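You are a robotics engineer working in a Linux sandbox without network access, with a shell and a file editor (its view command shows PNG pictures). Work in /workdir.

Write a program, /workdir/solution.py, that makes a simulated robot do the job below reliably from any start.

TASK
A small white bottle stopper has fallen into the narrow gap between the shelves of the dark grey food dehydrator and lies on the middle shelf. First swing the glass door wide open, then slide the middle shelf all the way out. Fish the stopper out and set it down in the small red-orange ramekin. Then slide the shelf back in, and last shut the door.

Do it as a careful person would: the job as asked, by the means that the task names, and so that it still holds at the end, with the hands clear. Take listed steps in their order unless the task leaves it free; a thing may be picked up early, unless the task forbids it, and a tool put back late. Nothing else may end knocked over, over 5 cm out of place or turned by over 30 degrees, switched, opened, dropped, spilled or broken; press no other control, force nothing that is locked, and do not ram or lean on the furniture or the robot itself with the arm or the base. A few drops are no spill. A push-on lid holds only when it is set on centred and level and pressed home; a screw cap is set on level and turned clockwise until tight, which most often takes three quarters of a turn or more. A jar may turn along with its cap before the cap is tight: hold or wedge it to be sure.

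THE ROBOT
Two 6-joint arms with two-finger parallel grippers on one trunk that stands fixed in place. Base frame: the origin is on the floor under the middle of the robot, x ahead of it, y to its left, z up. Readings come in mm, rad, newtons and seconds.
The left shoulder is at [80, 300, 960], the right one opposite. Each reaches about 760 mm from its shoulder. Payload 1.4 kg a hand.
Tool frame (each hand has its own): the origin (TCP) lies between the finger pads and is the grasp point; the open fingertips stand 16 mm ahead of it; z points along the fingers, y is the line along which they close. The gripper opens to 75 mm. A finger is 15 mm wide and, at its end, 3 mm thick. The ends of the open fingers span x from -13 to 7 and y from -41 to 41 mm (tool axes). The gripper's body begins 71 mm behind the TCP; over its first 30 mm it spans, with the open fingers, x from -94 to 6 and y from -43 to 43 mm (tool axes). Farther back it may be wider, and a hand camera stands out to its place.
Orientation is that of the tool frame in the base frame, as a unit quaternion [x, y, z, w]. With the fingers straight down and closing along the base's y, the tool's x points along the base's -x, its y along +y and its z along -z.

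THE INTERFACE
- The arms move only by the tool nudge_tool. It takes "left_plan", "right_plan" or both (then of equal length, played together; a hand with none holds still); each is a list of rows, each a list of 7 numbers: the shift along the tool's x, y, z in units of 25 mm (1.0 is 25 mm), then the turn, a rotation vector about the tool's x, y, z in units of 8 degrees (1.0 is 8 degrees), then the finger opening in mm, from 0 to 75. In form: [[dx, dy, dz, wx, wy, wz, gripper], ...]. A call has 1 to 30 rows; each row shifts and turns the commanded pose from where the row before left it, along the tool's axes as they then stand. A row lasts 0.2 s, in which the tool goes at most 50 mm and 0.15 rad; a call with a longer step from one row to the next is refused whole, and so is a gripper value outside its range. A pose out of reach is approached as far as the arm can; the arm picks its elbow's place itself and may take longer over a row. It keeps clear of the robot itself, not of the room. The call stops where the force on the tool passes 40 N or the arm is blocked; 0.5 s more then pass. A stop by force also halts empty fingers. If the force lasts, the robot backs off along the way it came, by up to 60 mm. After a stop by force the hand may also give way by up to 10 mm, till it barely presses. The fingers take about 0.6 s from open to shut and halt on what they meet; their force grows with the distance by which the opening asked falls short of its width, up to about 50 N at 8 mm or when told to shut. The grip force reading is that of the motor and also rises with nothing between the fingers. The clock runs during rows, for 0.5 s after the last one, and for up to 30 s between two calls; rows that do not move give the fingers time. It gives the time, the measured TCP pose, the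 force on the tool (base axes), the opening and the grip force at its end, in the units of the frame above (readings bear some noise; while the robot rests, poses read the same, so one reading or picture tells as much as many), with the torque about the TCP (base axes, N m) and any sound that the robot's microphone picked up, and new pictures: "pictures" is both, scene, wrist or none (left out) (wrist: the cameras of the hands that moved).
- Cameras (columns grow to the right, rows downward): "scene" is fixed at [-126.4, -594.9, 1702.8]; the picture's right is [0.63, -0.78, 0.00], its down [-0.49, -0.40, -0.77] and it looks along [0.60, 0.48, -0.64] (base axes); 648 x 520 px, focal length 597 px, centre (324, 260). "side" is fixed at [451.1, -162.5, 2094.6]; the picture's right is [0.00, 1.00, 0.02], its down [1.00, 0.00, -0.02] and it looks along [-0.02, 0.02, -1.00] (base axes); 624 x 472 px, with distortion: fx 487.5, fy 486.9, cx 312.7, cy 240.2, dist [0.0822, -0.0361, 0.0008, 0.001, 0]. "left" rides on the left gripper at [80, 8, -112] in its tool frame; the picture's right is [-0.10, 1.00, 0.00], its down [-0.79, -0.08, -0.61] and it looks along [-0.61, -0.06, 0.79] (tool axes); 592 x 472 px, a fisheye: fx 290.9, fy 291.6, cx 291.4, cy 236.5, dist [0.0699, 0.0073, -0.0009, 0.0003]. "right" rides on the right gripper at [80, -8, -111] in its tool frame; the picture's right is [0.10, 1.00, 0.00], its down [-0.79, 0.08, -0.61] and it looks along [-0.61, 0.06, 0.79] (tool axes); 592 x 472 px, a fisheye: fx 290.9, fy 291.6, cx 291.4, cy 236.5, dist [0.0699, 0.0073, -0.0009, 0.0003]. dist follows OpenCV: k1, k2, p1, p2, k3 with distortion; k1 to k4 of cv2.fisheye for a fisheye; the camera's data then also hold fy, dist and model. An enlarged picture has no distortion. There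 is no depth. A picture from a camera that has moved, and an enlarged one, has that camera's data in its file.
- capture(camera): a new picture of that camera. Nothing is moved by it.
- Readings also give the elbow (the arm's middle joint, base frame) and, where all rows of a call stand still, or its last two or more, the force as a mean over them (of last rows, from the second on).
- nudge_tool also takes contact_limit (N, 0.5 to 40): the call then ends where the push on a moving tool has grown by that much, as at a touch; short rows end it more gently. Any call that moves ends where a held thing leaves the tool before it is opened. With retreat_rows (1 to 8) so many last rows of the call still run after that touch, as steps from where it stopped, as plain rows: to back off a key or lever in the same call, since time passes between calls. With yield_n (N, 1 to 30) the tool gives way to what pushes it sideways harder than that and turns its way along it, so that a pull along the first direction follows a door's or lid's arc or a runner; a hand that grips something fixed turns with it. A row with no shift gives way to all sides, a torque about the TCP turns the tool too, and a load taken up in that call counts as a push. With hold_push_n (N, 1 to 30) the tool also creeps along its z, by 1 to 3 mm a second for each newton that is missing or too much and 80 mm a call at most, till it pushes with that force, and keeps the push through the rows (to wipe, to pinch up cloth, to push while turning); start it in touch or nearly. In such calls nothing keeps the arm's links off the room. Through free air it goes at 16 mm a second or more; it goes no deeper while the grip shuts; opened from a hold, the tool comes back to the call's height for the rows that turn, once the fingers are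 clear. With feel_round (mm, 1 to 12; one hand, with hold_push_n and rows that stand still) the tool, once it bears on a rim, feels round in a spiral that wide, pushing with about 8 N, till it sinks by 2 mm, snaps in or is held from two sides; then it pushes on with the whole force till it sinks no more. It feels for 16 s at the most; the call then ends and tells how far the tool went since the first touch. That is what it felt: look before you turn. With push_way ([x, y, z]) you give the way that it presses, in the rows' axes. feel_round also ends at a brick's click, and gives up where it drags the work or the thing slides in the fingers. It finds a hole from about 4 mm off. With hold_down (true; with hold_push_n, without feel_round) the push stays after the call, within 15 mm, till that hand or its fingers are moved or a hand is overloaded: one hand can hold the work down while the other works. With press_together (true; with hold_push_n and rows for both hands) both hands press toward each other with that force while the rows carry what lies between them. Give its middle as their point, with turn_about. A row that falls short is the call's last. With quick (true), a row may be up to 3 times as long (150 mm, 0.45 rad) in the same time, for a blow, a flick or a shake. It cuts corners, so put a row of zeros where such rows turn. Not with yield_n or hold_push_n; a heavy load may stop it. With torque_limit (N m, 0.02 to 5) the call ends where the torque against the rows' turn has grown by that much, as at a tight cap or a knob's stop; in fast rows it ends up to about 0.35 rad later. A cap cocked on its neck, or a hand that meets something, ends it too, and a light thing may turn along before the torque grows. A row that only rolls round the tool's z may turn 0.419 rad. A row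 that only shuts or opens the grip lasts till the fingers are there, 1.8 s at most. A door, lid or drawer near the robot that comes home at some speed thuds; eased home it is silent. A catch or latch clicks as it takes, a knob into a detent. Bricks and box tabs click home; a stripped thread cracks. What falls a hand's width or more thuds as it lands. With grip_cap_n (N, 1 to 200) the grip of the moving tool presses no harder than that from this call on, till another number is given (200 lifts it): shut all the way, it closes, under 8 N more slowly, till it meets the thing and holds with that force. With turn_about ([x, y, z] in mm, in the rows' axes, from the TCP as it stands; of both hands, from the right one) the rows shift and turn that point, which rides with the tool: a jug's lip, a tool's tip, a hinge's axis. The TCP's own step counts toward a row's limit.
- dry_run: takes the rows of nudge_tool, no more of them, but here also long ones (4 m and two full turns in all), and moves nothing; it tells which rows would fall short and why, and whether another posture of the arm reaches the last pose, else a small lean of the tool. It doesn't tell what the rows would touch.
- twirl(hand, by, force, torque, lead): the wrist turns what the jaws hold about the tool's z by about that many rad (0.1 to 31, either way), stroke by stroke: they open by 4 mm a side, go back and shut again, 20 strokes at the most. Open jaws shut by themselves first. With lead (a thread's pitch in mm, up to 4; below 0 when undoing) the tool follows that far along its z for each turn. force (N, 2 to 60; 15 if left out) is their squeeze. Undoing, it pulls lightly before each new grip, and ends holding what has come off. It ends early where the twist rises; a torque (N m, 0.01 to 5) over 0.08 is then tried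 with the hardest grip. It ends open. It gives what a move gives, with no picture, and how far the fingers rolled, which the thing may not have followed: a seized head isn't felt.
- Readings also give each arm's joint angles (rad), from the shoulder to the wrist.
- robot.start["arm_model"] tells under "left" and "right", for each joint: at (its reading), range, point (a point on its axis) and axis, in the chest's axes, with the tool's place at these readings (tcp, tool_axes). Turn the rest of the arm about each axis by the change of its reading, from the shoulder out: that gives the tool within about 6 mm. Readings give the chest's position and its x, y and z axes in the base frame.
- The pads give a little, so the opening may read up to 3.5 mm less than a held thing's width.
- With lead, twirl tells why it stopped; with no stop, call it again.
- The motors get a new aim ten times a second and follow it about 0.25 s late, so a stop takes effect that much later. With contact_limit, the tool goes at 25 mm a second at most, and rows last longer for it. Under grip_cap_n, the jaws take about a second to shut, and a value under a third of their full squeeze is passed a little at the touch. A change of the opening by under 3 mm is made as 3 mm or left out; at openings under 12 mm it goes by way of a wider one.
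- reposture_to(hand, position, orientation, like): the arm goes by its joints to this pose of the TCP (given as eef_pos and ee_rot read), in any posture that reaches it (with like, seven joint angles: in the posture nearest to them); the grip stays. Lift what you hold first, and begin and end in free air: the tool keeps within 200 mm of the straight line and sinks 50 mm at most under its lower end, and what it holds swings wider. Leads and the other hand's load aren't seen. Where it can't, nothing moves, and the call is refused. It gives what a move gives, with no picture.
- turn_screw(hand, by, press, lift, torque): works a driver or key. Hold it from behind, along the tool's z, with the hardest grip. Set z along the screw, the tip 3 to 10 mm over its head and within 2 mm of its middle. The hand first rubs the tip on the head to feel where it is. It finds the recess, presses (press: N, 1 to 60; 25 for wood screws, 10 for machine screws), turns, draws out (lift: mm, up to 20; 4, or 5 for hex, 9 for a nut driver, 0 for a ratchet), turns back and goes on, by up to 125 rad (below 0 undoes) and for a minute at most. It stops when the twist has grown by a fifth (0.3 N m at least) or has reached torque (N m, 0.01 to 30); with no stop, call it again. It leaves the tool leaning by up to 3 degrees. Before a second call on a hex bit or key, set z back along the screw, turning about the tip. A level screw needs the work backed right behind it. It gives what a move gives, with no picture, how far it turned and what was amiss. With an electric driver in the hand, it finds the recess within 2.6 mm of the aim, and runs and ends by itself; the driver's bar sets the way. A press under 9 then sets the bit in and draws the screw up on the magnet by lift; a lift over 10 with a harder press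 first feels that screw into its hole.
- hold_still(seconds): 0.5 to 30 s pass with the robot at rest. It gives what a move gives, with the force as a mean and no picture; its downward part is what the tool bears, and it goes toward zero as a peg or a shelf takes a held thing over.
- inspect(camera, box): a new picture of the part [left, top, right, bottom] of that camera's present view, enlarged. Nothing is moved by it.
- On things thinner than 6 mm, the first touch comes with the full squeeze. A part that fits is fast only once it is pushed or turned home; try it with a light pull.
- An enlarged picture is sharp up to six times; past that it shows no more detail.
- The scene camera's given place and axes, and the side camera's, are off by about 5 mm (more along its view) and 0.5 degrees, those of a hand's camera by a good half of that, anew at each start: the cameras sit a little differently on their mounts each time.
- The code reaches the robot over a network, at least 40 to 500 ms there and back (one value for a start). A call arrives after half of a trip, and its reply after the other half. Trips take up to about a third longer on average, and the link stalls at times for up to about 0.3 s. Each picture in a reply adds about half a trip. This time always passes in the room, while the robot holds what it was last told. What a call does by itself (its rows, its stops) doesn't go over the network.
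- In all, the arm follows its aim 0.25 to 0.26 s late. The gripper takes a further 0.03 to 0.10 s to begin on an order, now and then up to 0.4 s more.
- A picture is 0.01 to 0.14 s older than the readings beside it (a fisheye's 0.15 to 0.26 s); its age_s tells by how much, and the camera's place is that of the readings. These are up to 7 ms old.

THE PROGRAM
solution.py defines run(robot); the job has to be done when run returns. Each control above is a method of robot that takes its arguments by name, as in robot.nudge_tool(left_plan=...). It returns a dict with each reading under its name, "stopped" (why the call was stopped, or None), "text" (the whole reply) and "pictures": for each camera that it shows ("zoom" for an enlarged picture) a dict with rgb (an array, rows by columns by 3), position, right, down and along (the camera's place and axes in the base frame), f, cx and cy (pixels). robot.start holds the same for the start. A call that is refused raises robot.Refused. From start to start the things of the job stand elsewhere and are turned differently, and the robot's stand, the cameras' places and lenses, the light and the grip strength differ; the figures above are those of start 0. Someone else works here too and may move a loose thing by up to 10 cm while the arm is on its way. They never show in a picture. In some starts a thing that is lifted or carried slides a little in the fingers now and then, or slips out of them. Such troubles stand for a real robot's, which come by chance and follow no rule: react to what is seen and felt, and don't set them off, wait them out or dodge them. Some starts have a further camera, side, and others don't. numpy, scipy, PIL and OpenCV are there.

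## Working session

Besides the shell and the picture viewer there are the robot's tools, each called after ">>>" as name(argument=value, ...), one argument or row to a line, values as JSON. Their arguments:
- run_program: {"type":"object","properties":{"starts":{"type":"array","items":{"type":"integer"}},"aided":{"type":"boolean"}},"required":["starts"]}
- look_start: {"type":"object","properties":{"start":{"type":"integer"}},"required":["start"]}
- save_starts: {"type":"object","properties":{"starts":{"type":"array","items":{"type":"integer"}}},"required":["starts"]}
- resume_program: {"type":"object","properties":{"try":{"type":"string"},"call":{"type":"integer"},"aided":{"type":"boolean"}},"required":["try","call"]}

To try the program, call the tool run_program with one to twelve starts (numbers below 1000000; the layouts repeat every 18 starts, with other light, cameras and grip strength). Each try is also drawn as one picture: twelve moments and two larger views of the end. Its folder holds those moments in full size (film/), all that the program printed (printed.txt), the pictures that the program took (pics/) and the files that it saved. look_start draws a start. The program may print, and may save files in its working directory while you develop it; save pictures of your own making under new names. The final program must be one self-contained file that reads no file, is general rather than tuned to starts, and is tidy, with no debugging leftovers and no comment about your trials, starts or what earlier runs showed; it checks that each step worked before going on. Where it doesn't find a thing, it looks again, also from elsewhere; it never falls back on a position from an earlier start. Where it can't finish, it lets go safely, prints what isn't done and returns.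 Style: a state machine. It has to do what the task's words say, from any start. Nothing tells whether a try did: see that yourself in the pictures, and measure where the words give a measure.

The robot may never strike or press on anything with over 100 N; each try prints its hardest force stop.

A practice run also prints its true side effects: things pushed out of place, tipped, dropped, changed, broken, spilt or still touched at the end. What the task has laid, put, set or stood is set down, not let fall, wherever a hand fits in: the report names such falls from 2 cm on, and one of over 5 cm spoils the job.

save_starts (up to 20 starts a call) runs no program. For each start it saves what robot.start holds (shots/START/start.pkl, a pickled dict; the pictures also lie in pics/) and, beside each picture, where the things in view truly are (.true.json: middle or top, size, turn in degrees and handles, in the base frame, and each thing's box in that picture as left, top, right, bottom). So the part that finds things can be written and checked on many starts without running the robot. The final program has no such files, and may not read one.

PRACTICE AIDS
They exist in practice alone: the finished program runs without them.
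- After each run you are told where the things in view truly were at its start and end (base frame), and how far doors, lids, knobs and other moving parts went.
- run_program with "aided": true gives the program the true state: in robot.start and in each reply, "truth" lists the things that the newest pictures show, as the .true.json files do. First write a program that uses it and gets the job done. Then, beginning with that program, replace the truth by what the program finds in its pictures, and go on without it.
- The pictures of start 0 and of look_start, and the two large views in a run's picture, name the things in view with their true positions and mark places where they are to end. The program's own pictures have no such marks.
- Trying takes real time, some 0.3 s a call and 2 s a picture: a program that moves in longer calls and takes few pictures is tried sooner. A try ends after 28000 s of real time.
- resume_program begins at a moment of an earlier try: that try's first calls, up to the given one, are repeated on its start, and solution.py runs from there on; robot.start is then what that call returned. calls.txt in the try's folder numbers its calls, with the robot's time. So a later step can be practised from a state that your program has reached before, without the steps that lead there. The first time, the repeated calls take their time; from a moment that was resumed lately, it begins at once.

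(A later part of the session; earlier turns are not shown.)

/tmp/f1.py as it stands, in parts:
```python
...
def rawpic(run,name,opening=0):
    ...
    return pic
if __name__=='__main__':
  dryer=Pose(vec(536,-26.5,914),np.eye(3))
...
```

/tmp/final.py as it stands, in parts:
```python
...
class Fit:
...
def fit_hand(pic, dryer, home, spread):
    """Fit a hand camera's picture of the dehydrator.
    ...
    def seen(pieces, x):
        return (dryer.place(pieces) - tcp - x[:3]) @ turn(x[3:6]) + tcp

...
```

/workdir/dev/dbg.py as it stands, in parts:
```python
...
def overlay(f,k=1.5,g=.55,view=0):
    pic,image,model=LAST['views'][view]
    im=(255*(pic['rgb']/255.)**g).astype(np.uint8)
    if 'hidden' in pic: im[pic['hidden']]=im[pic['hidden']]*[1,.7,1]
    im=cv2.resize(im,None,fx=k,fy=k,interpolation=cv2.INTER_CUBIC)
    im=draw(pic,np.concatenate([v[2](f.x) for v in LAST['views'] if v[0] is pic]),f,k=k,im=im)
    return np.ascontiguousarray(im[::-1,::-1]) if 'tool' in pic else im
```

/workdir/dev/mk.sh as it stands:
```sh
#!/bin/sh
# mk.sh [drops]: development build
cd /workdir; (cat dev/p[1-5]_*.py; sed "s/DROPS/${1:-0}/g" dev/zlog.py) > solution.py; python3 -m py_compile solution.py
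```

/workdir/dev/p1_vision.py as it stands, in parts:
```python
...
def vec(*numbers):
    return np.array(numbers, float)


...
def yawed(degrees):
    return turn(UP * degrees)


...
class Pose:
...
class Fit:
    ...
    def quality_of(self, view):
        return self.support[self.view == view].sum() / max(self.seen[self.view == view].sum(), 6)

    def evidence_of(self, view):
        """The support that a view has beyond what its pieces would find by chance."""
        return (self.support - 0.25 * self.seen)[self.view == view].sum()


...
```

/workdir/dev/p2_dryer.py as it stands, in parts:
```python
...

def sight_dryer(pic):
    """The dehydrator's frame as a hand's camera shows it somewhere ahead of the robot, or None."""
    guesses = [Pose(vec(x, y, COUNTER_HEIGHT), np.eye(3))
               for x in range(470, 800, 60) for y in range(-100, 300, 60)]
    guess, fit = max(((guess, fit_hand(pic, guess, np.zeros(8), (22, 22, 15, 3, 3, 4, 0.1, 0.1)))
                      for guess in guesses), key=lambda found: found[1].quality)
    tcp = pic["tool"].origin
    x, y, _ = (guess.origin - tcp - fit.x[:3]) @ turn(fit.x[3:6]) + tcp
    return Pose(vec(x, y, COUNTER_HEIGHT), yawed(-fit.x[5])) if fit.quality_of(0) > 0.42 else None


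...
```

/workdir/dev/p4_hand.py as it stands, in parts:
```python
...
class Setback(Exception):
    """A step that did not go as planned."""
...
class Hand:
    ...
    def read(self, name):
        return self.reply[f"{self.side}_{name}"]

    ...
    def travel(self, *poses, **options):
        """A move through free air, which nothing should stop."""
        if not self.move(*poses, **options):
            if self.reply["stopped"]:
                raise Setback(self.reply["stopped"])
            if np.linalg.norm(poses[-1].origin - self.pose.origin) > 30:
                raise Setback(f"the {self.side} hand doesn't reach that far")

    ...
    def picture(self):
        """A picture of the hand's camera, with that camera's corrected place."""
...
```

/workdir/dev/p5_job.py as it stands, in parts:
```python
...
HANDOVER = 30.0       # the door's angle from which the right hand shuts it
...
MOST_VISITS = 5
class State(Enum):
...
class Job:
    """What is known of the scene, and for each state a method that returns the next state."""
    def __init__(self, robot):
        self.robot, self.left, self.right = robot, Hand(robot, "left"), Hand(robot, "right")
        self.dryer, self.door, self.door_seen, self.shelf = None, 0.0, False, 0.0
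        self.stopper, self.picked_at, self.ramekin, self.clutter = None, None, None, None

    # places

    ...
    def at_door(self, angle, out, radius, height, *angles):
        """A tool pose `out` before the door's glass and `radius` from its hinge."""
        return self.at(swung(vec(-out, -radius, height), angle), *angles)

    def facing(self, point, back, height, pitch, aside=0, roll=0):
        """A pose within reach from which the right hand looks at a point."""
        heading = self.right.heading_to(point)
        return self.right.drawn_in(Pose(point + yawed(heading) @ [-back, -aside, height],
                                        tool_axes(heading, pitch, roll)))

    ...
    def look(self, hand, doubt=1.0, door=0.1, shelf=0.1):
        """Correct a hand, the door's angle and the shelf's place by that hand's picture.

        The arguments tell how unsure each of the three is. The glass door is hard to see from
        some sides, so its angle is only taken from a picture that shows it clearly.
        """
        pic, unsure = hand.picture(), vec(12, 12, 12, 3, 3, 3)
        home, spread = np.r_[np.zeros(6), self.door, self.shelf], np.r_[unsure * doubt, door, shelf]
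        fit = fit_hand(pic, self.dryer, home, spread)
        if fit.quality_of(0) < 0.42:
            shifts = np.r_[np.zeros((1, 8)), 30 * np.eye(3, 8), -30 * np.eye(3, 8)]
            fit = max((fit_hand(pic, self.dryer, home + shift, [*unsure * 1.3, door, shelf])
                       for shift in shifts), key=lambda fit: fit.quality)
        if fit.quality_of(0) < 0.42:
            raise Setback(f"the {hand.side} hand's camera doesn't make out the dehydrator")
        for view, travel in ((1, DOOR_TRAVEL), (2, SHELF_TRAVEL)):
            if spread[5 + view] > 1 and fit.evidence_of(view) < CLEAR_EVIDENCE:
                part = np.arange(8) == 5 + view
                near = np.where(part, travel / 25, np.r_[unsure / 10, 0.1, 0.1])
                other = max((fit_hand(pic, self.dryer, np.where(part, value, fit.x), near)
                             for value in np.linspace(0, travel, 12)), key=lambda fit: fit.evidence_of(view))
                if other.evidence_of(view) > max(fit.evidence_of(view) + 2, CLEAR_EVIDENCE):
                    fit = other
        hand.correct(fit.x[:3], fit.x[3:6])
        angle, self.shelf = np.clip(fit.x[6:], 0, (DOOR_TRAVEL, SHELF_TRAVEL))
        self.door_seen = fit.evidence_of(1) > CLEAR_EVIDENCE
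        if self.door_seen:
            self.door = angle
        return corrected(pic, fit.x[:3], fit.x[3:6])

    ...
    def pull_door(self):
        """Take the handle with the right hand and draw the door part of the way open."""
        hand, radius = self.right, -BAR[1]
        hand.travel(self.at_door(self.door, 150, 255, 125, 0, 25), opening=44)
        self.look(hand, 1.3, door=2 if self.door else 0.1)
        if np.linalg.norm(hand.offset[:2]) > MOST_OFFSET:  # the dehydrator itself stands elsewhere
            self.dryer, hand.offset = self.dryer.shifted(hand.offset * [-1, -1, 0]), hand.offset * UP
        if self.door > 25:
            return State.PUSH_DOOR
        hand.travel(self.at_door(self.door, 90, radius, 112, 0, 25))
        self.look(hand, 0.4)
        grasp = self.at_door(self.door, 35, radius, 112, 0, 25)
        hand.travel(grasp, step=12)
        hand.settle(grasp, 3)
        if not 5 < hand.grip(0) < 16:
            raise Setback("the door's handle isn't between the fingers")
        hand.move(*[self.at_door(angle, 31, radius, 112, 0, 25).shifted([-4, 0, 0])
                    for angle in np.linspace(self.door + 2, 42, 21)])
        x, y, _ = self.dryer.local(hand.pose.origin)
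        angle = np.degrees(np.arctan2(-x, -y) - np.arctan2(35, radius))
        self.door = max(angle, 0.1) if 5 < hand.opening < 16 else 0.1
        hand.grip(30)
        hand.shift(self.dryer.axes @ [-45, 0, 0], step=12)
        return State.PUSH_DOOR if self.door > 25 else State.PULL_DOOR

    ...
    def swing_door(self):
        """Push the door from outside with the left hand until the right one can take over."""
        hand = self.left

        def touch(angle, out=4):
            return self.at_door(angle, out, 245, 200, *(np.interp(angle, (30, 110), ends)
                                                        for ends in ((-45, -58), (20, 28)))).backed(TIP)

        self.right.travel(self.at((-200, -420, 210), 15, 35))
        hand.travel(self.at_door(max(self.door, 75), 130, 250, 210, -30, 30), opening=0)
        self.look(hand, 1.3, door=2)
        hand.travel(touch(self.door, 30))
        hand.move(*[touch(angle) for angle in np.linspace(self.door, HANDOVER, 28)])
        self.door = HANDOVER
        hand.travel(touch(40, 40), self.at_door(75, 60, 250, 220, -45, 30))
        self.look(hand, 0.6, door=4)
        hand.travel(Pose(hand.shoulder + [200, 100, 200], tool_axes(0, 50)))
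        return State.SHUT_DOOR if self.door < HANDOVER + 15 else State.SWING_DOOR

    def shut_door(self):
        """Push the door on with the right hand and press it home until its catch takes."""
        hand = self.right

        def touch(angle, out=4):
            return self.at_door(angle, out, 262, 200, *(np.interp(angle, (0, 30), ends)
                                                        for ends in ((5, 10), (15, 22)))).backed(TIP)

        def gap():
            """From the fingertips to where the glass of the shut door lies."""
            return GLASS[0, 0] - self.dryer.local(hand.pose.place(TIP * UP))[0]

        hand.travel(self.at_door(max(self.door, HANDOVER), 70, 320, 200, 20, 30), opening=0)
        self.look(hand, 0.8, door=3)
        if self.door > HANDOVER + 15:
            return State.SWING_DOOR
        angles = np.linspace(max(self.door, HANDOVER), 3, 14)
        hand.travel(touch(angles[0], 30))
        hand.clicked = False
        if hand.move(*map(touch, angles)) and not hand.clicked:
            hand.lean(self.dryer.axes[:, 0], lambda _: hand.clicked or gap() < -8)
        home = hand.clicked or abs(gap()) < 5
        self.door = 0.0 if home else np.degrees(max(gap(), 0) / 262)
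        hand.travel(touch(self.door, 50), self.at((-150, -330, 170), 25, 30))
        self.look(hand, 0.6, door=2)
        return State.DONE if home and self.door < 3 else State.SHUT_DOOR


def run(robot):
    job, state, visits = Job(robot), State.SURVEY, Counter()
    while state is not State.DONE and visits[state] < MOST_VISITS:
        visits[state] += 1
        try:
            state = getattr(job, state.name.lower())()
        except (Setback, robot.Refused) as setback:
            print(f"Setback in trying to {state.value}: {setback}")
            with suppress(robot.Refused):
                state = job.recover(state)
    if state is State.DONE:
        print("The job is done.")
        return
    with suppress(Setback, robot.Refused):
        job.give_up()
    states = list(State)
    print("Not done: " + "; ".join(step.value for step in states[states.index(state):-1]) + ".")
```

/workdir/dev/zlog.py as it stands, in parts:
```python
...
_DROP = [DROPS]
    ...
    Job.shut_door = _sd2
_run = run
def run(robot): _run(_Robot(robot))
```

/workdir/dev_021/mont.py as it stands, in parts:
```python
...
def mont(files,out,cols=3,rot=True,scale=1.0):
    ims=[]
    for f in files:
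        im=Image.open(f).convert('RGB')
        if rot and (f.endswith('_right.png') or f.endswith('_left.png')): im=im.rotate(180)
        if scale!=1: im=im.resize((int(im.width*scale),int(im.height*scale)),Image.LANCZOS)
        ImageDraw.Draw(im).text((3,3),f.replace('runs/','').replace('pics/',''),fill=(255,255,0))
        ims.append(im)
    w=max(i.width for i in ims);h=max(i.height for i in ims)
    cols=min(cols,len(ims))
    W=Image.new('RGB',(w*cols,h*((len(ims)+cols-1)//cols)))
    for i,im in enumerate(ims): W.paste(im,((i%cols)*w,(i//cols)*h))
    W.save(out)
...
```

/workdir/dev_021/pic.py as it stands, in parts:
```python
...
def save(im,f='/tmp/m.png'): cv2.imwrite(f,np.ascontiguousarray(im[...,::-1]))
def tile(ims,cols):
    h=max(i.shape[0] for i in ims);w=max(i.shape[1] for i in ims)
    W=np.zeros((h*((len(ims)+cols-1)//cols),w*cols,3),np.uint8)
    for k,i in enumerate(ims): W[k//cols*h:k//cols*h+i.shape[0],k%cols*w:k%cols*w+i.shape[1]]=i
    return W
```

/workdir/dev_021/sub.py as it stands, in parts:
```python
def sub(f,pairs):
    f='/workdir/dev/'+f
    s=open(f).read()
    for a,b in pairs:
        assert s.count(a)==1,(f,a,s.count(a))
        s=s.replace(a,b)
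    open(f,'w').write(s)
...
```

View /tmp/m.png

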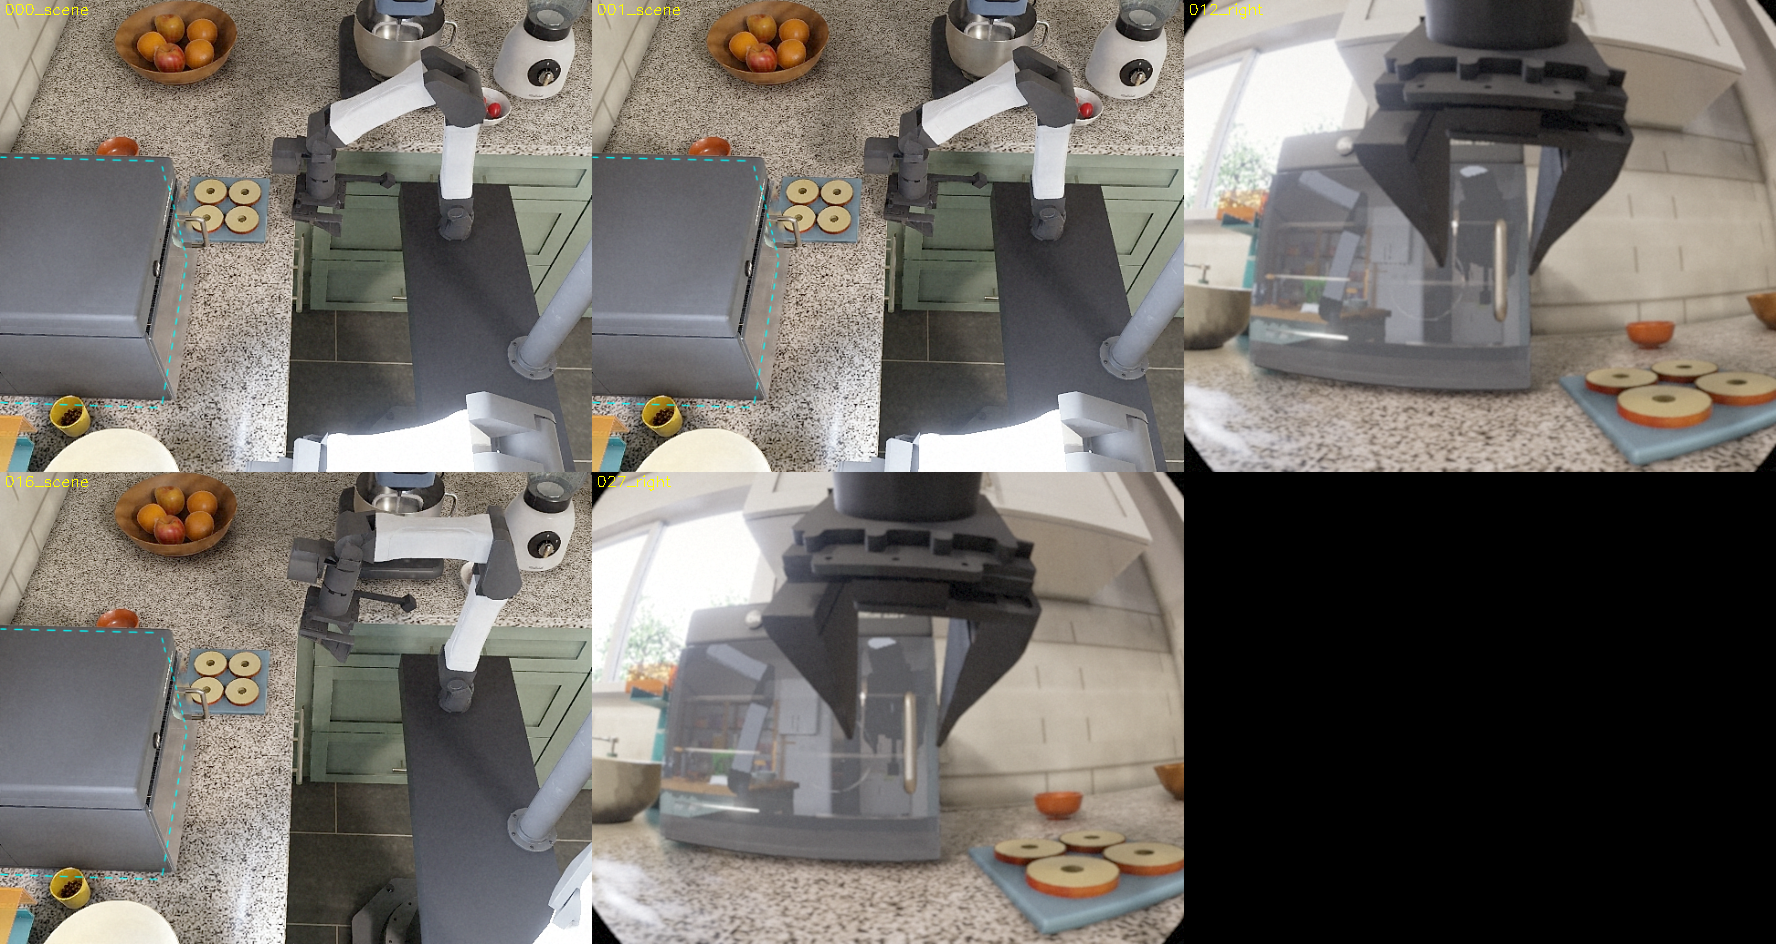

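```bash
cd /workdir; cat > /tmp/f8.py <<'EOF'
src=open('/tmp/f1.py').read().split("if __name__")[0]; exec(src)
import os
R='030_start558011'
dr=Pose(vec(586+18.8,123.5+9,911),np.eye(3)); ims=[]
names=sorted(f[:-4] for f in os.listdir(f'/workdir/runs/{R}/pics') if f.endswith('right.png'))
print(names)
for n in ['012_right','027_right',names[names.index('027_right')+1]]:
    p=rawpic(R,n,44); unsure=vec(12,12,12,3,3,3)
    for shift in np.r_[np.zeros((1, 8)), 30 * np.eye(3, 8), -30 * np.eye(3, 8)][::-1]:
        f=fit_hand(p,dr,shift,[*unsure*1.3,.1,.1])
        print(n,f.x[:6],'q %.2f'%f.quality,[round(float(f.quality_of(i)),2) for i in range(3)],'ev %.1f'%sum(f.evidence_of(i) for i in range(3)),f.seen.sum())
    ims.append(overlay(f,k=1))
save(tile(ims,3))
EOF
python3 /tmp/f8.py
cat > /tmp/f9.py <<'EOF'
import glob,re,collections,numpy as np
G=collections.defaultdict(list)
for log in sorted(glob.glob('/workdir/runs/0[12]*/log.txt')):
    run=log.split('/')[-2]
    if int(run[:3]) not in (16,19,20,21,23,26): continue
    state=None;n=0;seen=set();k=0
    for l in open(log):
        if l.startswith('=='): state=l.split('.')[-1].strip();k=0
        m=re.match(r'(\d+) ',l)
        if m: n=int(m.group(1))
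        if l.strip().startswith('fit_hand') and n not in seen:
            seen.add(n);k+=1
            G[state,k].append(float(l.split('[')[2].split(',')[0]))
for k,v in G.items(): print(k,len(v),np.sort(v)[:4],np.median(v))
EOF
python3 /tmp/f9.py; grep -h "fit_hand" runs/027_start17/log.txt runs/028_start12/log.txt | head -8;  grep -h "fit_hand" runs/028_start12/log.txt | head -8; grep -h "fit_hand" runs/028_start180017/log.txt | head -8
```

```text
['000_right', '004_right', '012_right', '019_right', '027_right', '030_right', '042_right', '048_right', '052_right', '055_right', '076_right', '079_right', '084_right', '093_right', '108_right', '112_right', '117_right', '131_right', '135_right', '139_right', '142_right', '157_right', '173_right', '178_right']
012_right [16.2 -3.1 -4.2  4.1  1.  -0.8] q 0.47 [0.41, 0.43, 0.7] ev 24.5 109
012_right [16.3 -3.3 -4.   4.1  1.1 -0.7] q 0.48 [0.41, 0.43, 0.7] ev 24.7 109
012_right [16.2 -3.1 -4.1  4.1  1.  -0.8] q 0.47 [0.4, 0.43, 0.7] ev 24.0 108
012_right [ 16.3 -25.5  53.8   4.    0.2   1.7] q 0.37 [0.36, 0.02, 0.47] ev 16.1 136
012_right [16.1 -3.2 -3.9  4.1  1.1 -0.8] q 0.48 [0.41, 0.43, 0.7] ev 24.5 109
012_right [16.6 -3.4 -3.9  4.1  1.1 -0.7] q 0.47 [0.4, 0.43, 0.7] ev 24.2 109
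012_right [16.2 -3.1 -4.4  4.1  0.9 -0.8] q 0.47 [0.41, 0.43, 0.7] ev 24.2 108
027_right [16.9 -3.3 -3.4  4.   1.2 -0.6] q 0.48 [0.43, 0.34, 0.67] ev 24.8 107
027_right [16.9 -3.2 -3.3  4.   1.2 -0.6] q 0.48 [0.43, 0.33, 0.67] ev 25.0 107
027_right [16.7 -3.  -3.4  4.   1.2 -0.6] q 0.48 [0.43, 0.33, 0.67] ev 24.8 107
027_right [16.8 -3.1 -3.4  4.   1.2 -0.6] q 0.48 [0.43, 0.34, 0.67] ev 24.9 107
027_right [16.8 -2.9 -3.5  4.   1.2 -0.7] q 0.48 [0.43, 0.33, 0.67] ev 24.7 107
027_right [16.9 -3.1 -3.4  4.   1.2 -0.6] q 0.48 [0.43, 0.34, 0.68] ev 25.1 107
027_right [16.7 -3.  -3.3  4.   1.2 -0.7] q 0.48 [0.43, 0.33, 0.67] ev 24.9 107
030_right [15.4  0.3 -4.2  4.2  1.2 -0.6] q 0.54 [0.51, 0.26, 0.69] ev 28.4 99
030_right [15.5  0.1 -4.1  4.2  1.2 -0.5] q 0.54 [0.51, 0.28, 0.69] ev 28.4 99
030_right [15.2  0.3 -4.1  4.2  1.3 -0.6] q 0.54 [0.51, 0.28, 0.7] ev 28.6 99
030_right [15.4  0.1 -4.   4.2  1.3 -0.5] q 0.54 [0.51, 0.28, 0.7] ev 28.6 99
030_right [15.2  0.3 -4.1  4.2  1.3 -0.6] q 0.54 [0.51, 0.28, 0.69] ev 28.4 99
030_right [15.5  0.2 -4.1  4.2  1.2 -0.5] q 0.54 [0.51, 0.28, 0.69] ev 28.6 99
030_right [15.5  0.1 -4.1  4.2  1.2 -0.5] q 0.54 [0.51, 0.28, 0.69] ev 28.5 99
('PULL_DOOR', 1) 41 [0.3  0.47 0.48 0.5 ] 0.54
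('PULL_DOOR', 2) 41 [0.5  0.51 0.52 0.52] 0.56
('PULL_DOOR', 3) 8 [0.64 0.64 0.66 0.68] 0.68
('PUSH_DOOR', 1) 41 [0.57 0.62 0.62 0.63] 0.67
('PULL_SHELF', 1) 41 [0.68 0.69 0.69 0.69] 0.73
('PULL_SHELF', 2) 41 [0.59 0.63 0.64 0.64] 0.7
('PULL_SHELF', 3) 41 [0.51 0.51 0.53 0.54] 0.56
('PICK', 1) 43 [0.51 0.51 0.51 0.51] 0.54
('PICK', 2) 8 [0.52 0.52 0.53 0.53] 0.535
('PUSH_SHELF', 1) 40 [0.56 0.57 0.57 0.57] 0.605
('PUSH_SHELF', 2) 40 [0.63 0.64 0.64 0.66] 0.695
('PUSH_SHELF', 3) 40 [0.65 0.72 0.72 0.73] 0.77
('PUSH_SHELF', 4) 40 [0.62 0.64 0.65 0.65] 0.69
('SWING_DOOR', 1) 38 [0.46 0.47 0.48 0.49] 0.55
('SWING_DOOR', 2) 38 [0.55 0.58 0.58 0.58] 0.63
('SHUT_DOOR', 1) 40 [0.49 0.5  0.51 0.52] 0.555
('SHUT_DOOR', 2) 40 [0.52 0.52 0.52 0.52] 0.55
('PUSH_DOOR', 2) 33 [0.62 0.65 0.65 0.66] 0.68
('SEARCH', 1) 50 [0.5  0.53 0.53 0.53] 0.57
('SEARCH', 2) 15 [0.56 0.56 0.56 0.56] 0.58
    fit_hand [-3.7  4.2 11.9 -0.9  1.6  2.9  0.  -0. ] q 0.27 [0.24, 0.05, 0.4] 0.2s
    fit_hand [-3.7  4.2 11.9 -0.9  1.6  2.9  0.  -0. ] q 0.27 [0.24, 0.05, 0.4] 0.2s
    fit_hand [-3.2  3.8 11.8 -0.9  1.6  3.   0.  -0. ] q 0.27 [0.24, 0.05, 0.4] 0.2s
    fit_hand [-11.8  39.8  17.6  -0.5  -9.8  -2.7  -0.   -0. ] q 0.25 [0.25, 0.07, 0.28] 0.2s
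    fit_hand [-10.5   2.   30.5  -1.2  -5.8   3.8  -0.    0. ] q 0.22 [0.23, 0.08, 0.23] 0.2s
    fit_hand [-60.7  14.5   0.6  -1.3  -2.1  -3.6  -0.    0. ] q 0.25 [0.26, 0.16, 0.21] 0.2s
    fit_hand [ -9.4 -72.7  -9.8  -0.7   0.5  -1.4  -0.   -0. ] q 0.31 [0.3, 0.0, 0.42] 0.2s
    fit_hand [  0.6   0.1 -34.9  -1.2  -8.3   5.3   0.    0. ] q 0.29 [0.29, 0.0, 0.33] 0.2s
    fit_hand [ 16.  -18.8  12.2  -1.7  -3.9   0.1  -0.   -0. ] q 0.27 [0.24, 0.24, 0.36] 0.2s
    fit_hand [ 16.  -18.8  12.2  -1.7  -3.9   0.1  -0.   -0. ] q 0.27 [0.24, 0.24, 0.36] 0.2s
    fit_hand [ 16.7 -18.4  14.6  -1.7  -2.9  -0.   -0.   -0. ] q 0.27 [0.24, 0.23, 0.37] 0.2s
    fit_hand [-44.5  45.7  -0.5  -1.5  -1.6   3.6  -0.   -0. ] q 0.37 [0.33, 0.28, 0.5] 0.2s
    fit_hand [-21.   -7.8  23.3  -0.9   0.9  -3.5   0.    0. ] q 0.23 [0.2, 0.04, 0.42] 0.2s
    fit_hand [-47.9 -15.    3.9  -2.1  -0.5  -0.6   0.    0. ] q 0.29 [0.29, 0.02, 0.31] 0.2s
    fit_hand [-47.1 -16.5   3.9  -2.3  -0.6  -0.2   0.    0. ] q 0.28 [0.28, 0.02, 0.34] 0.2s
    fit_hand [ 46.9 -22.2 -47.   -0.9  -2.8   1.4   0.    0. ] q 0.29 [0.31, 0.03, 0.26] 0.2s
    fit_hand [-20.1 -49.   23.8   2.7  -7.1  -4.6  -0.    0. ] q 0.34 [0.39, 0.09, 0.12] 0.2s
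    fit_hand [-20.1 -49.   23.8   2.7  -7.1  -4.6  -0.    0. ] q 0.34 [0.39, 0.09, 0.12] 0.2s
    fit_hand [  0.7 -13.4  -6.    2.1   2.    0.1   0.   -0. ] q 0.31 [0.26, 0.27, 0.52] 0.2s
    fit_hand [ -3.  -10.4  -6.6   2.2   1.9  -0.8   0.   -0. ] q 0.32 [0.28, 0.14, 0.52] 0.2s
    fit_hand [-20.  -49.   24.1   2.8  -6.9  -4.6  -0.    0. ] q 0.34 [0.39, 0.09, 0.11] 0.2s
    fit_hand [-56.1 -15.1  -9.8   2.3   2.    1.7   0.    0. ] q 0.34 [0.36, 0.01, 0.34] 0.2s
    fit_hand [-60.8 -70.4 -12.    2.2   1.2   0.3   0.    0. ] q 0.65 [0.64, 0.0, 0.73] 0.2s
    fit_hand [-60.5 -70.5 -12.8   2.2   1.    0.3   0.    0. ] q 0.65 [0.63, 0.0, 0.73] 0.2s
```

View /tmp/m.png

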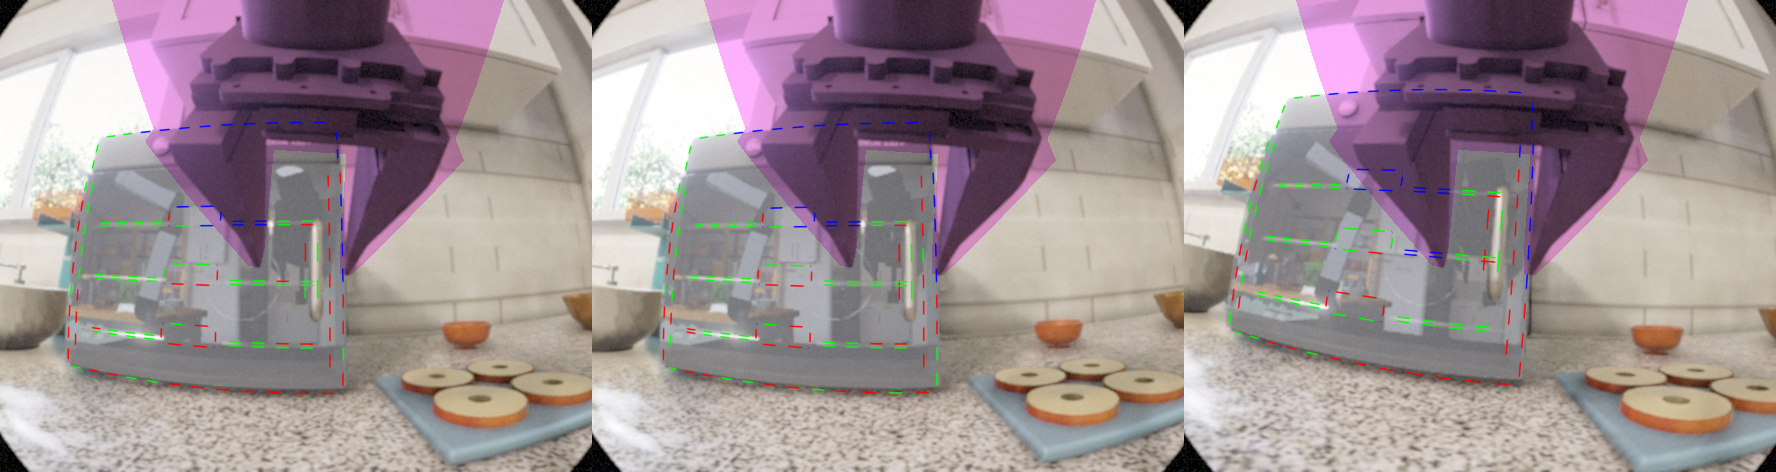

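```bash
cd /workdir; mkdir -p dev/bak029; cp dev/p[1-5]_*.py dev/bak029/; cat > /tmp/e.py <<'EOF'
exec(open('/workdir/dev/sub.py').read())
sub('p2_dryer.py',[('''def sight_dryer(pic):
''','''def shows_dryer(fit):
    """Whether a fit of a hand camera's picture lies on the dehydrator, or at least on its cabinet."""
    return max(fit.quality, fit.quality_of(0)) > 0.42


def sight_dryer(pic):
'''),
('''yawed(-fit.x[5])) if fit.quality_of(0) > 0.42 else None''','''yawed(-fit.x[5])) if shows_dryer(fit) else None'''),
])
sub('p5_job.py',[
('''        if fit.quality_of(0) < 0.42:
            shifts =''','''        if not shows_dryer(fit):
            shifts ='''),
('''        if fit.quality_of(0) < 0.42:
            raise''','''        if not shows_dryer(fit):
            raise'''),
('''        self.stopper, self.picked_at, self.ramekin, self.clutter = None, None, None, None
''','''        self.stopper, self.picked_at, self.ramekin, self.clutter = None, None, None, None
        self.visits = Counter()
'''),
('''    def facing(self, point''','''    def viewpoint(self, state, angle, *places):
        """One of some places before the door: another at each visit to a state, as the glass mirrors."""
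        return self.at_door(angle, *places[(self.visits[state] - 1) % len(places)])

    def facing(self, point'''),
('''        hand.travel(self.at_door(self.door, 150, 255, 125, 0, 25), opening=44)
''','''        hand.travel(self.viewpoint(State.PULL_DOOR, self.door, (150, 255, 125, 0, 25),
                                   (115, 300, 125, 10, 25)), opening=44)
'''),
('''        hand.travel(self.at_door(max(self.door, 75), 130, 250, 210, -30, 30), opening=0)
''','''        hand.travel(self.viewpoint(State.SWING_DOOR, max(self.door, 75), (130, 250, 210, -30, 30),
                                   (170, 200, 220, -35, 30)), opening=0)
'''),
('''        hand.travel(self.at_door(max(self.door, HANDOVER), 70, 320, 200, 20, 30), opening=0)
''','''        hand.travel(self.viewpoint(State.SHUT_DOOR, max(self.door, HANDOVER), (70, 320, 200, 20, 30),
                                   (60, 375, 200, 25, 30)), opening=0)
'''),
('''    job, state, visits = Job(robot), State.SURVEY, Counter()
    while state is not State.DONE and visits[state] < MOST_VISITS:
        visits[state] += 1
''','''    job, state = Job(robot), State.SURVEY
    while state is not State.DONE and job.visits[state] < MOST_VISITS:
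        job.visits[state] += 1
'''),
])
sub('zlog.py',[('''_run = run
''','''if DROPS == 4:
    _DROP[0] = 0
    _vp = Job.viewpoint; _lk = Job.look; _fail = [False]
    def _vp2(self, state, *a):
        _fail[0] = self.visits[state] == 1
        return _vp(self, state, *a)
    def _lk2(self, hand, *a, **k):
        if _fail[0]:
            _fail[0] = False
            fit_hand(hand.picture(), self.dryer, np.r_[np.zeros(6), self.door, self.shelf], np.r_[15, 15, 15, 4, 4, 4, .1, .1])
            raise Setback('practice blindness')
        return _lk(self, hand, *a, **k)
    Job.viewpoint = _vp2; Job.look = _lk2
_run = run
''')])
EOF
python3 /tmp/e.py; sh dev/mk.sh 4; grep -n "viewpoint" dev/p5_job.py
```

```text
52:    def viewpoint(self, state, angle, *places):
132:    def view_ramekin(self, near, *viewpoint):
134:        pose = self.facing(near, *viewpoint)
211:        hand.travel(self.viewpoint(State.PULL_DOOR, self.door, (150, 255, 125, 0, 25),
455:        hand.travel(self.viewpoint(State.SWING_DOOR, max(self.door, 75), (130, 250, 210, -30, 30),
478:        hand.travel(self.viewpoint(State.SHUT_DOOR, max(self.door, HANDOVER), (70, 320, 200, 20, 30),
```

>>> run_program(
  starts=[558011,180017,16,4],
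  aided=true,
)

```text
start 558011: the program ran to its end; ended at 242 s after 154 calls; force stops 0; side effects: none; picture: runs/031_start558011/film.png
truly, at the start (base frame, mm): dehydrator door middle [586.0, -24.0, 1034.0], turned to 0.0 degrees (shut 0.0, open 110.0); middle drying tray middle [711.0, -20.0, 1024.0], slid to 0.0 (shut 0.0, open 180.0); bottle stopper middle [647.0, -20.0, 1038.0], turned 90.0 degrees; ramekin middle [785.0, -412.0, 935.0], turned 154.0 degrees; apple ring middle [506.0, -326.0, 928.0], turned -90.0 degrees; apple ring middle [506.0, -254.0, 928.0], turned -90.0 degrees; blue fruit board middle [542.0, -290.0, 919.0], turned -90.0 degrees; apple ring middle [578.0, -326.0, 928.0], turned -90.0 degrees; apple ring middle [578.0, -254.0, 928.0], turned -90.0 degrees; linen chest top drawer middle [607.0, 296.0, 768.0], slid to 0.0 (shut 0.0, open 400.0); bowl cabinet drawer middle [608.0, -221.0, 769.0], slid to 0.0 (shut 0.0, open 400.0); popcorn bowl middle [642.0, 310.0, 960.0], turned -90.0 degrees; smoothie glass middle [480.0, 630.0, 979.0], turned 90.0 degrees; linen chest second drawer middle [607.0, 296.0, 603.0], slid to -0.0 (shut 0.0, open 400.0)
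truly, at the end (base frame, mm): dehydrator door middle [586.0, -24.0, 1034.0], turned to -0.0 degrees (shut 0.0, open 110.0); middle drying tray middle [711.0, -20.0, 1024.0], slid to 0.0 (shut 0.0, open 180.0); bottle stopper middle [781.0, -415.0, 933.0], turned 63.0 degrees; ramekin middle [785.0, -412.0, 935.0], turned 154.0 degrees; apple ring middle [506.0, -254.0, 928.0], turned -90.0 degrees; apple ring middle [506.0, -326.0, 928.0], turned -90.0 degrees; blue fruit board middle [542.0, -290.0, 919.0], turned -90.0 degrees; apple ring middle [578.0, -254.0, 928.0], turned -90.0 degrees; apple ring middle [578.0, -326.0, 928.0], turned -90.0 degrees; dehydrator power key middle [589.0, 30.0, 1171.0], slid to -0.0 (shut 0.0, open 3.0); top drying tray middle [711.0, -20.0, 1084.0], slid to 0.0 (shut 0.0, open 180.0); bottom drying tray middle [711.0, -20.0, 964.0], slid to 0.0 (shut 0.0, open 180.0); bowl cabinet drawer middle [608.0, -221.0, 769.0], slid to 0.0 (shut 0.0, open 400.0); smoothie glass middle [480.0, 630.0, 979.0], turned 90.0 degrees; food dehydrator middle [742.0, -20.0, 1056.0], turned -90.0 degrees; popcorn bowl middle [642.0, 310.0, 960.0], turned -90.0 degrees
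truly, parts that move: dehydrator door turns from 0 (shut) to 110 (open) degrees: 0 at the start, 0 to 109.4 on the way, -0 at the end; middle drying tray slides from 0 (shut) to 180 (open) mm: 0 at the start, 0 to 180 on the way, 0 at the end; linen chest top drawer slides from 0 (shut) to 400 (open) mm: 0 at the start, 0 to 0 on the way, 0 at the end; bowl cabinet drawer slides from 0 (shut) to 400 (open) mm: 0 at the start, 0 to 0 on the way, 0 at the end; linen chest second drawer slides from 0 (shut) to 400 (open) mm: -0 at the start, -0 to -0 on the way, -0 at the end; dehydrator power key slides from 0 (shut) to 3 (open) mm: -0 at the start, -0 to -0 on the way, -0 at the end; stand mixer beater turns from 0 (shut) to 180 (open) degrees: 0 at the start, 0 to 0 on the way, 0 at the end; top drying tray slides from 0 (shut) to 180 (open) mm: 0 at the start, 0 to 0 on the way, 0 at the end
Setback in trying to pull the door ajar: practice blindness
Setback in trying to swing the door back: practice blindness
Setback in trying to shut the door: practice blindness
The job is done.

start 180017: the program ran to its end; ended at 282 s after 152 calls; force stops 0; side effects: none; picture: runs/031_start180017/film.png
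truly, at the start (base frame, mm): dehydrator door middle [536.0, -174.0, 1034.0], turned to 0.0 degrees (shut 0.0, open 110.0); middle drying tray middle [661.0, -170.0, 1024.0], slid to 0.0 (shut 0.0, open 180.0); bottle stopper middle [597.0, -170.0, 1038.0], turned 90.0 degrees; ramekin middle [743.0, -518.0, 935.0], turned -117.0 degrees; apple ring middle [456.0, -404.0, 928.0], turned -90.0 degrees; smoothie glass middle [430.0, 480.0, 979.0], turned 90.0 degrees; apple ring middle [456.0, -476.0, 928.0], turned -90.0 degrees; blue fruit board middle [492.0, -440.0, 919.0], turned -90.0 degrees; apple ring middle [528.0, -404.0, 928.0], turned -90.0 degrees; apple ring middle [528.0, -476.0, 928.0], turned -90.0 degrees; bowl cabinet drawer middle [558.0, -371.0, 769.0], slid to 0.0 (shut 0.0, open 400.0); linen chest top drawer middle [557.0, 146.0, 768.0], slid to 0.0 (shut 0.0, open 400.0); popcorn bowl middle [592.0, 160.0, 960.0], turned -90.0 degrees; milk frother base middle [692.0, 440.0, 939.0], turned -90.0 degrees; frother jug middle [692.0, 419.0, 1014.0], turned 90.0 degrees; bottom drying tray middle [661.0, -170.0, 964.0], slid to 0.0 (shut 0.0, open 180.0)
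truly, at the end (base frame, mm): dehydrator door middle [536.0, -174.0, 1034.0], turned to -0.0 degrees (shut 0.0, open 110.0); middle drying tray middle [661.0, -170.0, 1024.0], slid to 0.0 (shut 0.0, open 180.0); bottle stopper middle [741.0, -520.0, 933.0], turned 57.0 degrees; ramekin middle [743.0, -518.0, 935.0], turned -117.0 degrees; apple ring middle [456.0, -404.0, 928.0], turned -90.0 degrees; apple ring middle [456.0, -476.0, 928.0], turned -90.0 degrees; blue fruit board middle [492.0, -440.0, 919.0], turned -90.0 degrees; apple ring middle [528.0, -404.0, 928.0], turned -90.0 degrees; apple ring middle [528.0, -476.0, 928.0], turned -90.0 degrees; smoothie glass middle [430.0, 480.0, 979.0], turned 90.0 degrees; dehydrator power key middle [539.0, -120.0, 1171.0], slid to -0.0 (shut 0.0, open 3.0); top drying tray middle [661.0, -170.0, 1084.0], slid to 0.0 (shut 0.0, open 180.0); bottom drying tray middle [661.0, -170.0, 964.0], slid to 0.0 (shut 0.0, open 180.0); bowl cabinet drawer middle [558.0, -371.0, 769.0], slid to 0.0 (shut 0.0, open 400.0); food dehydrator middle [692.0, -170.0, 1056.0], turned -90.0 degrees; frother jug middle [692.0, 419.0, 1014.0], turned 90.0 degrees
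truly, parts that move: dehydrator door turns from 0 (shut) to 110 (open) degrees: 0 at the start, 0 to 109.1 on the way, -0 at the end; middle drying tray slides from 0 (shut) to 180 (open) mm: 0 at the start, 0 to 180 on the way, 0 at the end; bowl cabinet drawer slides from 0 (shut) to 400 (open) mm: 0 at the start, 0 to 0 on the way, 0 at the end; linen chest top drawer slides from 0 (shut) to 400 (open) mm: 0 at the start, 0 to 0 on the way, 0 at the end; bottom drying tray slides from 0 (shut) to 180 (open) mm: 0 at the start, 0 to 0 on the way, 0 at the end; dehydrator power key slides from 0 (shut) to 3 (open) mm: -0 at the start, -0 to -0 on the way, -0 at the end; top drying tray slides from 0 (shut) to 180 (open) mm: 0 at the start, 0 to 0 on the way, 0 at the end; frother start key slides from 0 (shut) to 3 (open) mm: -0 at the start, -0 to -0 on the way, -0 at the end
Setback in trying to pull the door ajar: practice blindness
Setback in trying to swing the door back: practice blindness
Setback in trying to shut the door: practice blindness
The job is done.

start 16: the program ran to its end; ended at 242 s after 151 calls; force stops 0; side effects: none; picture: runs/031_start16/film.png
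truly, at the start (base frame, mm): dehydrator door middle [686.0, -24.0, 1034.0], turned to 0.0 degrees (shut 0.0, open 110.0); middle drying tray middle [811.0, -20.0, 1024.0], slid to 0.0 (shut 0.0, open 180.0); bottle stopper middle [747.0, -20.0, 1038.0], turned 90.0 degrees; ramekin middle [816.0, -400.0, 935.0], turned 179.0 degrees; apple ring middle [606.0, -326.0, 928.0], turned -90.0 degrees; apple ring middle [606.0, -254.0, 928.0], turned -90.0 degrees; blue fruit board middle [642.0, -290.0, 919.0], turned -90.0 degrees; apple ring middle [678.0, -326.0, 928.0], turned -90.0 degrees; apple ring middle [678.0, -254.0, 928.0], turned -90.0 degrees; linen chest top drawer middle [707.0, 296.0, 768.0], slid to 0.0 (shut 0.0, open 400.0); bowl cabinet drawer middle [708.0, -221.0, 769.0], slid to 0.0 (shut 0.0, open 400.0); popcorn bowl middle [742.0, 310.0, 960.0], turned -90.0 degrees; smoothie glass middle [580.0, 630.0, 979.0], turned 90.0 degrees; linen chest second drawer middle [707.0, 296.0, 603.0], slid to -0.0 (shut 0.0, open 400.0)
truly, at the end (base frame, mm): dehydrator door middle [686.0, -24.0, 1034.0], turned to -0.0 degrees (shut 0.0, open 110.0); middle drying tray middle [810.0, -20.0, 1024.0], slid to 0.6 (shut 0.0, open 180.0); bottle stopper middle [811.0, -406.0, 933.0], turned 69.0 degrees; ramekin middle [816.0, -400.0, 935.0], turned 179.0 degrees; apple ring middle [606.0, -254.0, 928.0], turned -90.0 degrees; apple ring middle [606.0, -326.0, 928.0], turned -90.0 degrees; blue fruit board middle [642.0, -290.0, 919.0], turned -90.0 degrees; apple ring middle [678.0, -254.0, 928.0], turned -90.0 degrees; apple ring middle [678.0, -326.0, 928.0], turned -90.0 degrees; dehydrator power key middle [689.0, 30.0, 1171.0], slid to -0.0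 (shut 0.0, open 3.0); top drying tray middle [811.0, -20.0, 1084.0], slid to 0.0 (shut 0.0, open 180.0); bottom drying tray middle [811.0, -20.0, 964.0], slid to 0.0 (shut 0.0, open 180.0); bowl cabinet drawer middle [708.0, -221.0, 769.0], slid to 0.0 (shut 0.0, open 400.0); food dehydrator middle [842.0, -20.0, 1056.0], turned -90.0 degrees; smoothie glass middle [580.0, 630.0, 979.0], turned 90.0 degrees
truly, parts that move: dehydrator door turns from 0 (shut) to 110 (open) degrees: 0 at the start, 0 to 110 on the way, -0 at the end; middle drying tray slides from 0 (shut) to 180 (open) mm: 0 at the start, 0 to 180 on the way, 0.6 at the end; linen chest top drawer slides from 0 (shut) to 400 (open) mm: 0 at the start, 0 to 0 on the way, 0 at the end; bowl cabinet drawer slides from 0 (shut) to 400 (open) mm: 0 at the start, 0 to 0 on the way, 0 at the end; linen chest second drawer slides from 0 (shut) to 400 (open) mm: -0 at the start, -0 to -0 on the way, -0 at the end; dehydrator power key slides from 0 (shut) to 3 (open) mm: -0 at the start, -0 to -0 on the way, -0 at the end; top drying tray slides from 0 (shut) to 180 (open) mm: 0 at the start, 0 to 0 on the way, 0 at the end; bottom drying tray slides from 0 (shut) to 180 (open) mm: 0 at the start, 0 to 0 on the way, 0 at the end
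Setback in trying to pull the door ajar: practice blindness
Setback in trying to swing the door back: practice blindness
Setback in trying to shut the door: practice blindness
The job is done.

start 4: the program ran to its end; ended at 219 s after 152 calls; force stops 0; side effects: none; picture: runs/031_start4/film.png
truly, at the start (base frame, mm): dehydrator door middle [636.0, -74.0, 1034.0], turned to 0.0 degrees (shut 0.0, open 110.0); middle drying tray middle [761.0, -70.0, 1024.0], slid to 0.0 (shut 0.0, open 180.0); bottle stopper middle [697.0, -70.0, 1038.0], turned 90.0 degrees; ramekin middle [795.0, -441.0, 935.0], turned 116.0 degrees; apple ring middle [556.0, -304.0, 928.0], turned -90.0 degrees; apple ring middle [556.0, -376.0, 928.0], turned -90.0 degrees; blue fruit board middle [592.0, -340.0, 919.0], turned -90.0 degrees; apple ring middle [628.0, -304.0, 928.0], turned -90.0 degrees; apple ring middle [628.0, -376.0, 928.0], turned -90.0 degrees; bowl cabinet drawer middle [658.0, -271.0, 769.0], slid to 0.0 (shut 0.0, open 400.0); linen chest top drawer middle [657.0, 246.0, 768.0], slid to 0.0 (shut 0.0, open 400.0); popcorn bowl middle [692.0, 260.0, 960.0], turned -90.0 degrees; smoothie glass middle [530.0, 580.0, 979.0], turned 90.0 degrees; linen chest second drawer middle [657.0, 246.0, 603.0], slid to -0.0 (shut 0.0, open 400.0); frother start key middle [730.0, 540.0, 938.0], slid to -0.0 (shut 0.0, open 3.0); kernel measuring cup middle [792.0, 120.0, 942.0], turned -90.0 degrees
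truly, at the end (base frame, mm): dehydrator door middle [636.0, -74.0, 1034.0], turned to -0.0 degrees (shut 0.0, open 110.0); middle drying tray middle [761.0, -70.0, 1024.0], slid to 0.0 (shut 0.0, open 180.0); bottle stopper middle [799.0, -444.0, 933.0], turned 78.0 degrees; ramekin middle [795.0, -441.0, 935.0], turned 117.0 degrees; apple ring middle [556.0, -304.0, 928.0], turned -90.0 degrees; apple ring middle [556.0, -376.0, 928.0], turned -90.0 degrees; blue fruit board middle [592.0, -340.0, 919.0], turned -90.0 degrees; apple ring middle [628.0, -304.0, 928.0], turned -90.0 degrees; apple ring middle [628.0, -376.0, 928.0], turned -90.0 degrees; dehydrator power key middle [639.0, -20.0, 1171.0], slid to -0.0 (shut 0.0, open 3.0); top drying tray middle [761.0, -70.0, 1084.0], slid to 0.0 (shut 0.0, open 180.0); bottom drying tray middle [761.0, -70.0, 964.0], slid to 0.0 (shut 0.0, open 180.0); bowl cabinet drawer middle [658.0, -271.0, 769.0], slid to 0.0 (shut 0.0, open 400.0); smoothie glass middle [530.0, 580.0, 979.0], turned 90.0 degrees; food dehydrator middle [792.0, -70.0, 1056.0], turned -90.0 degrees
truly, parts that move: dehydrator door turns from 0 (shut) to 110 (open) degrees: 0 at the start, 0 to 110 on the way, -0 at the end; middle drying tray slides from 0 (shut) to 180 (open) mm: 0 at the start, 0 to 180 on the way, 0 at the end; bowl cabinet drawer slides from 0 (shut) to 400 (open) mm: 0 at the start, 0 to 0 on the way, 0 at the end; linen chest top drawer slides from 0 (shut) to 400 (open) mm: 0 at the start, 0 to 0 on the way, 0 at the end; linen chest second drawer slides from 0 (shut) to 400 (open) mm: -0 at the start, -0 to -0 on the way, -0 at the end; frother start key slides from 0 (shut) to 3 (open) mm: -0 at the start, -0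 to -0 on the way, -0 at the end; dehydrator power key slides from 0 (shut) to 3 (open) mm: -0 at the start, -0 to -0 on the way, -0 at the end; bottom drying tray slides from 0 (shut) to 180 (open) mm: 0 at the start, 0 to 0 on the way, 0 at the end
Setback in trying to pull the door ajar: practice blindness
Setback in trying to swing the door back: practice blindness
Setback in trying to shut the door: practice blindness
The job is done.
```

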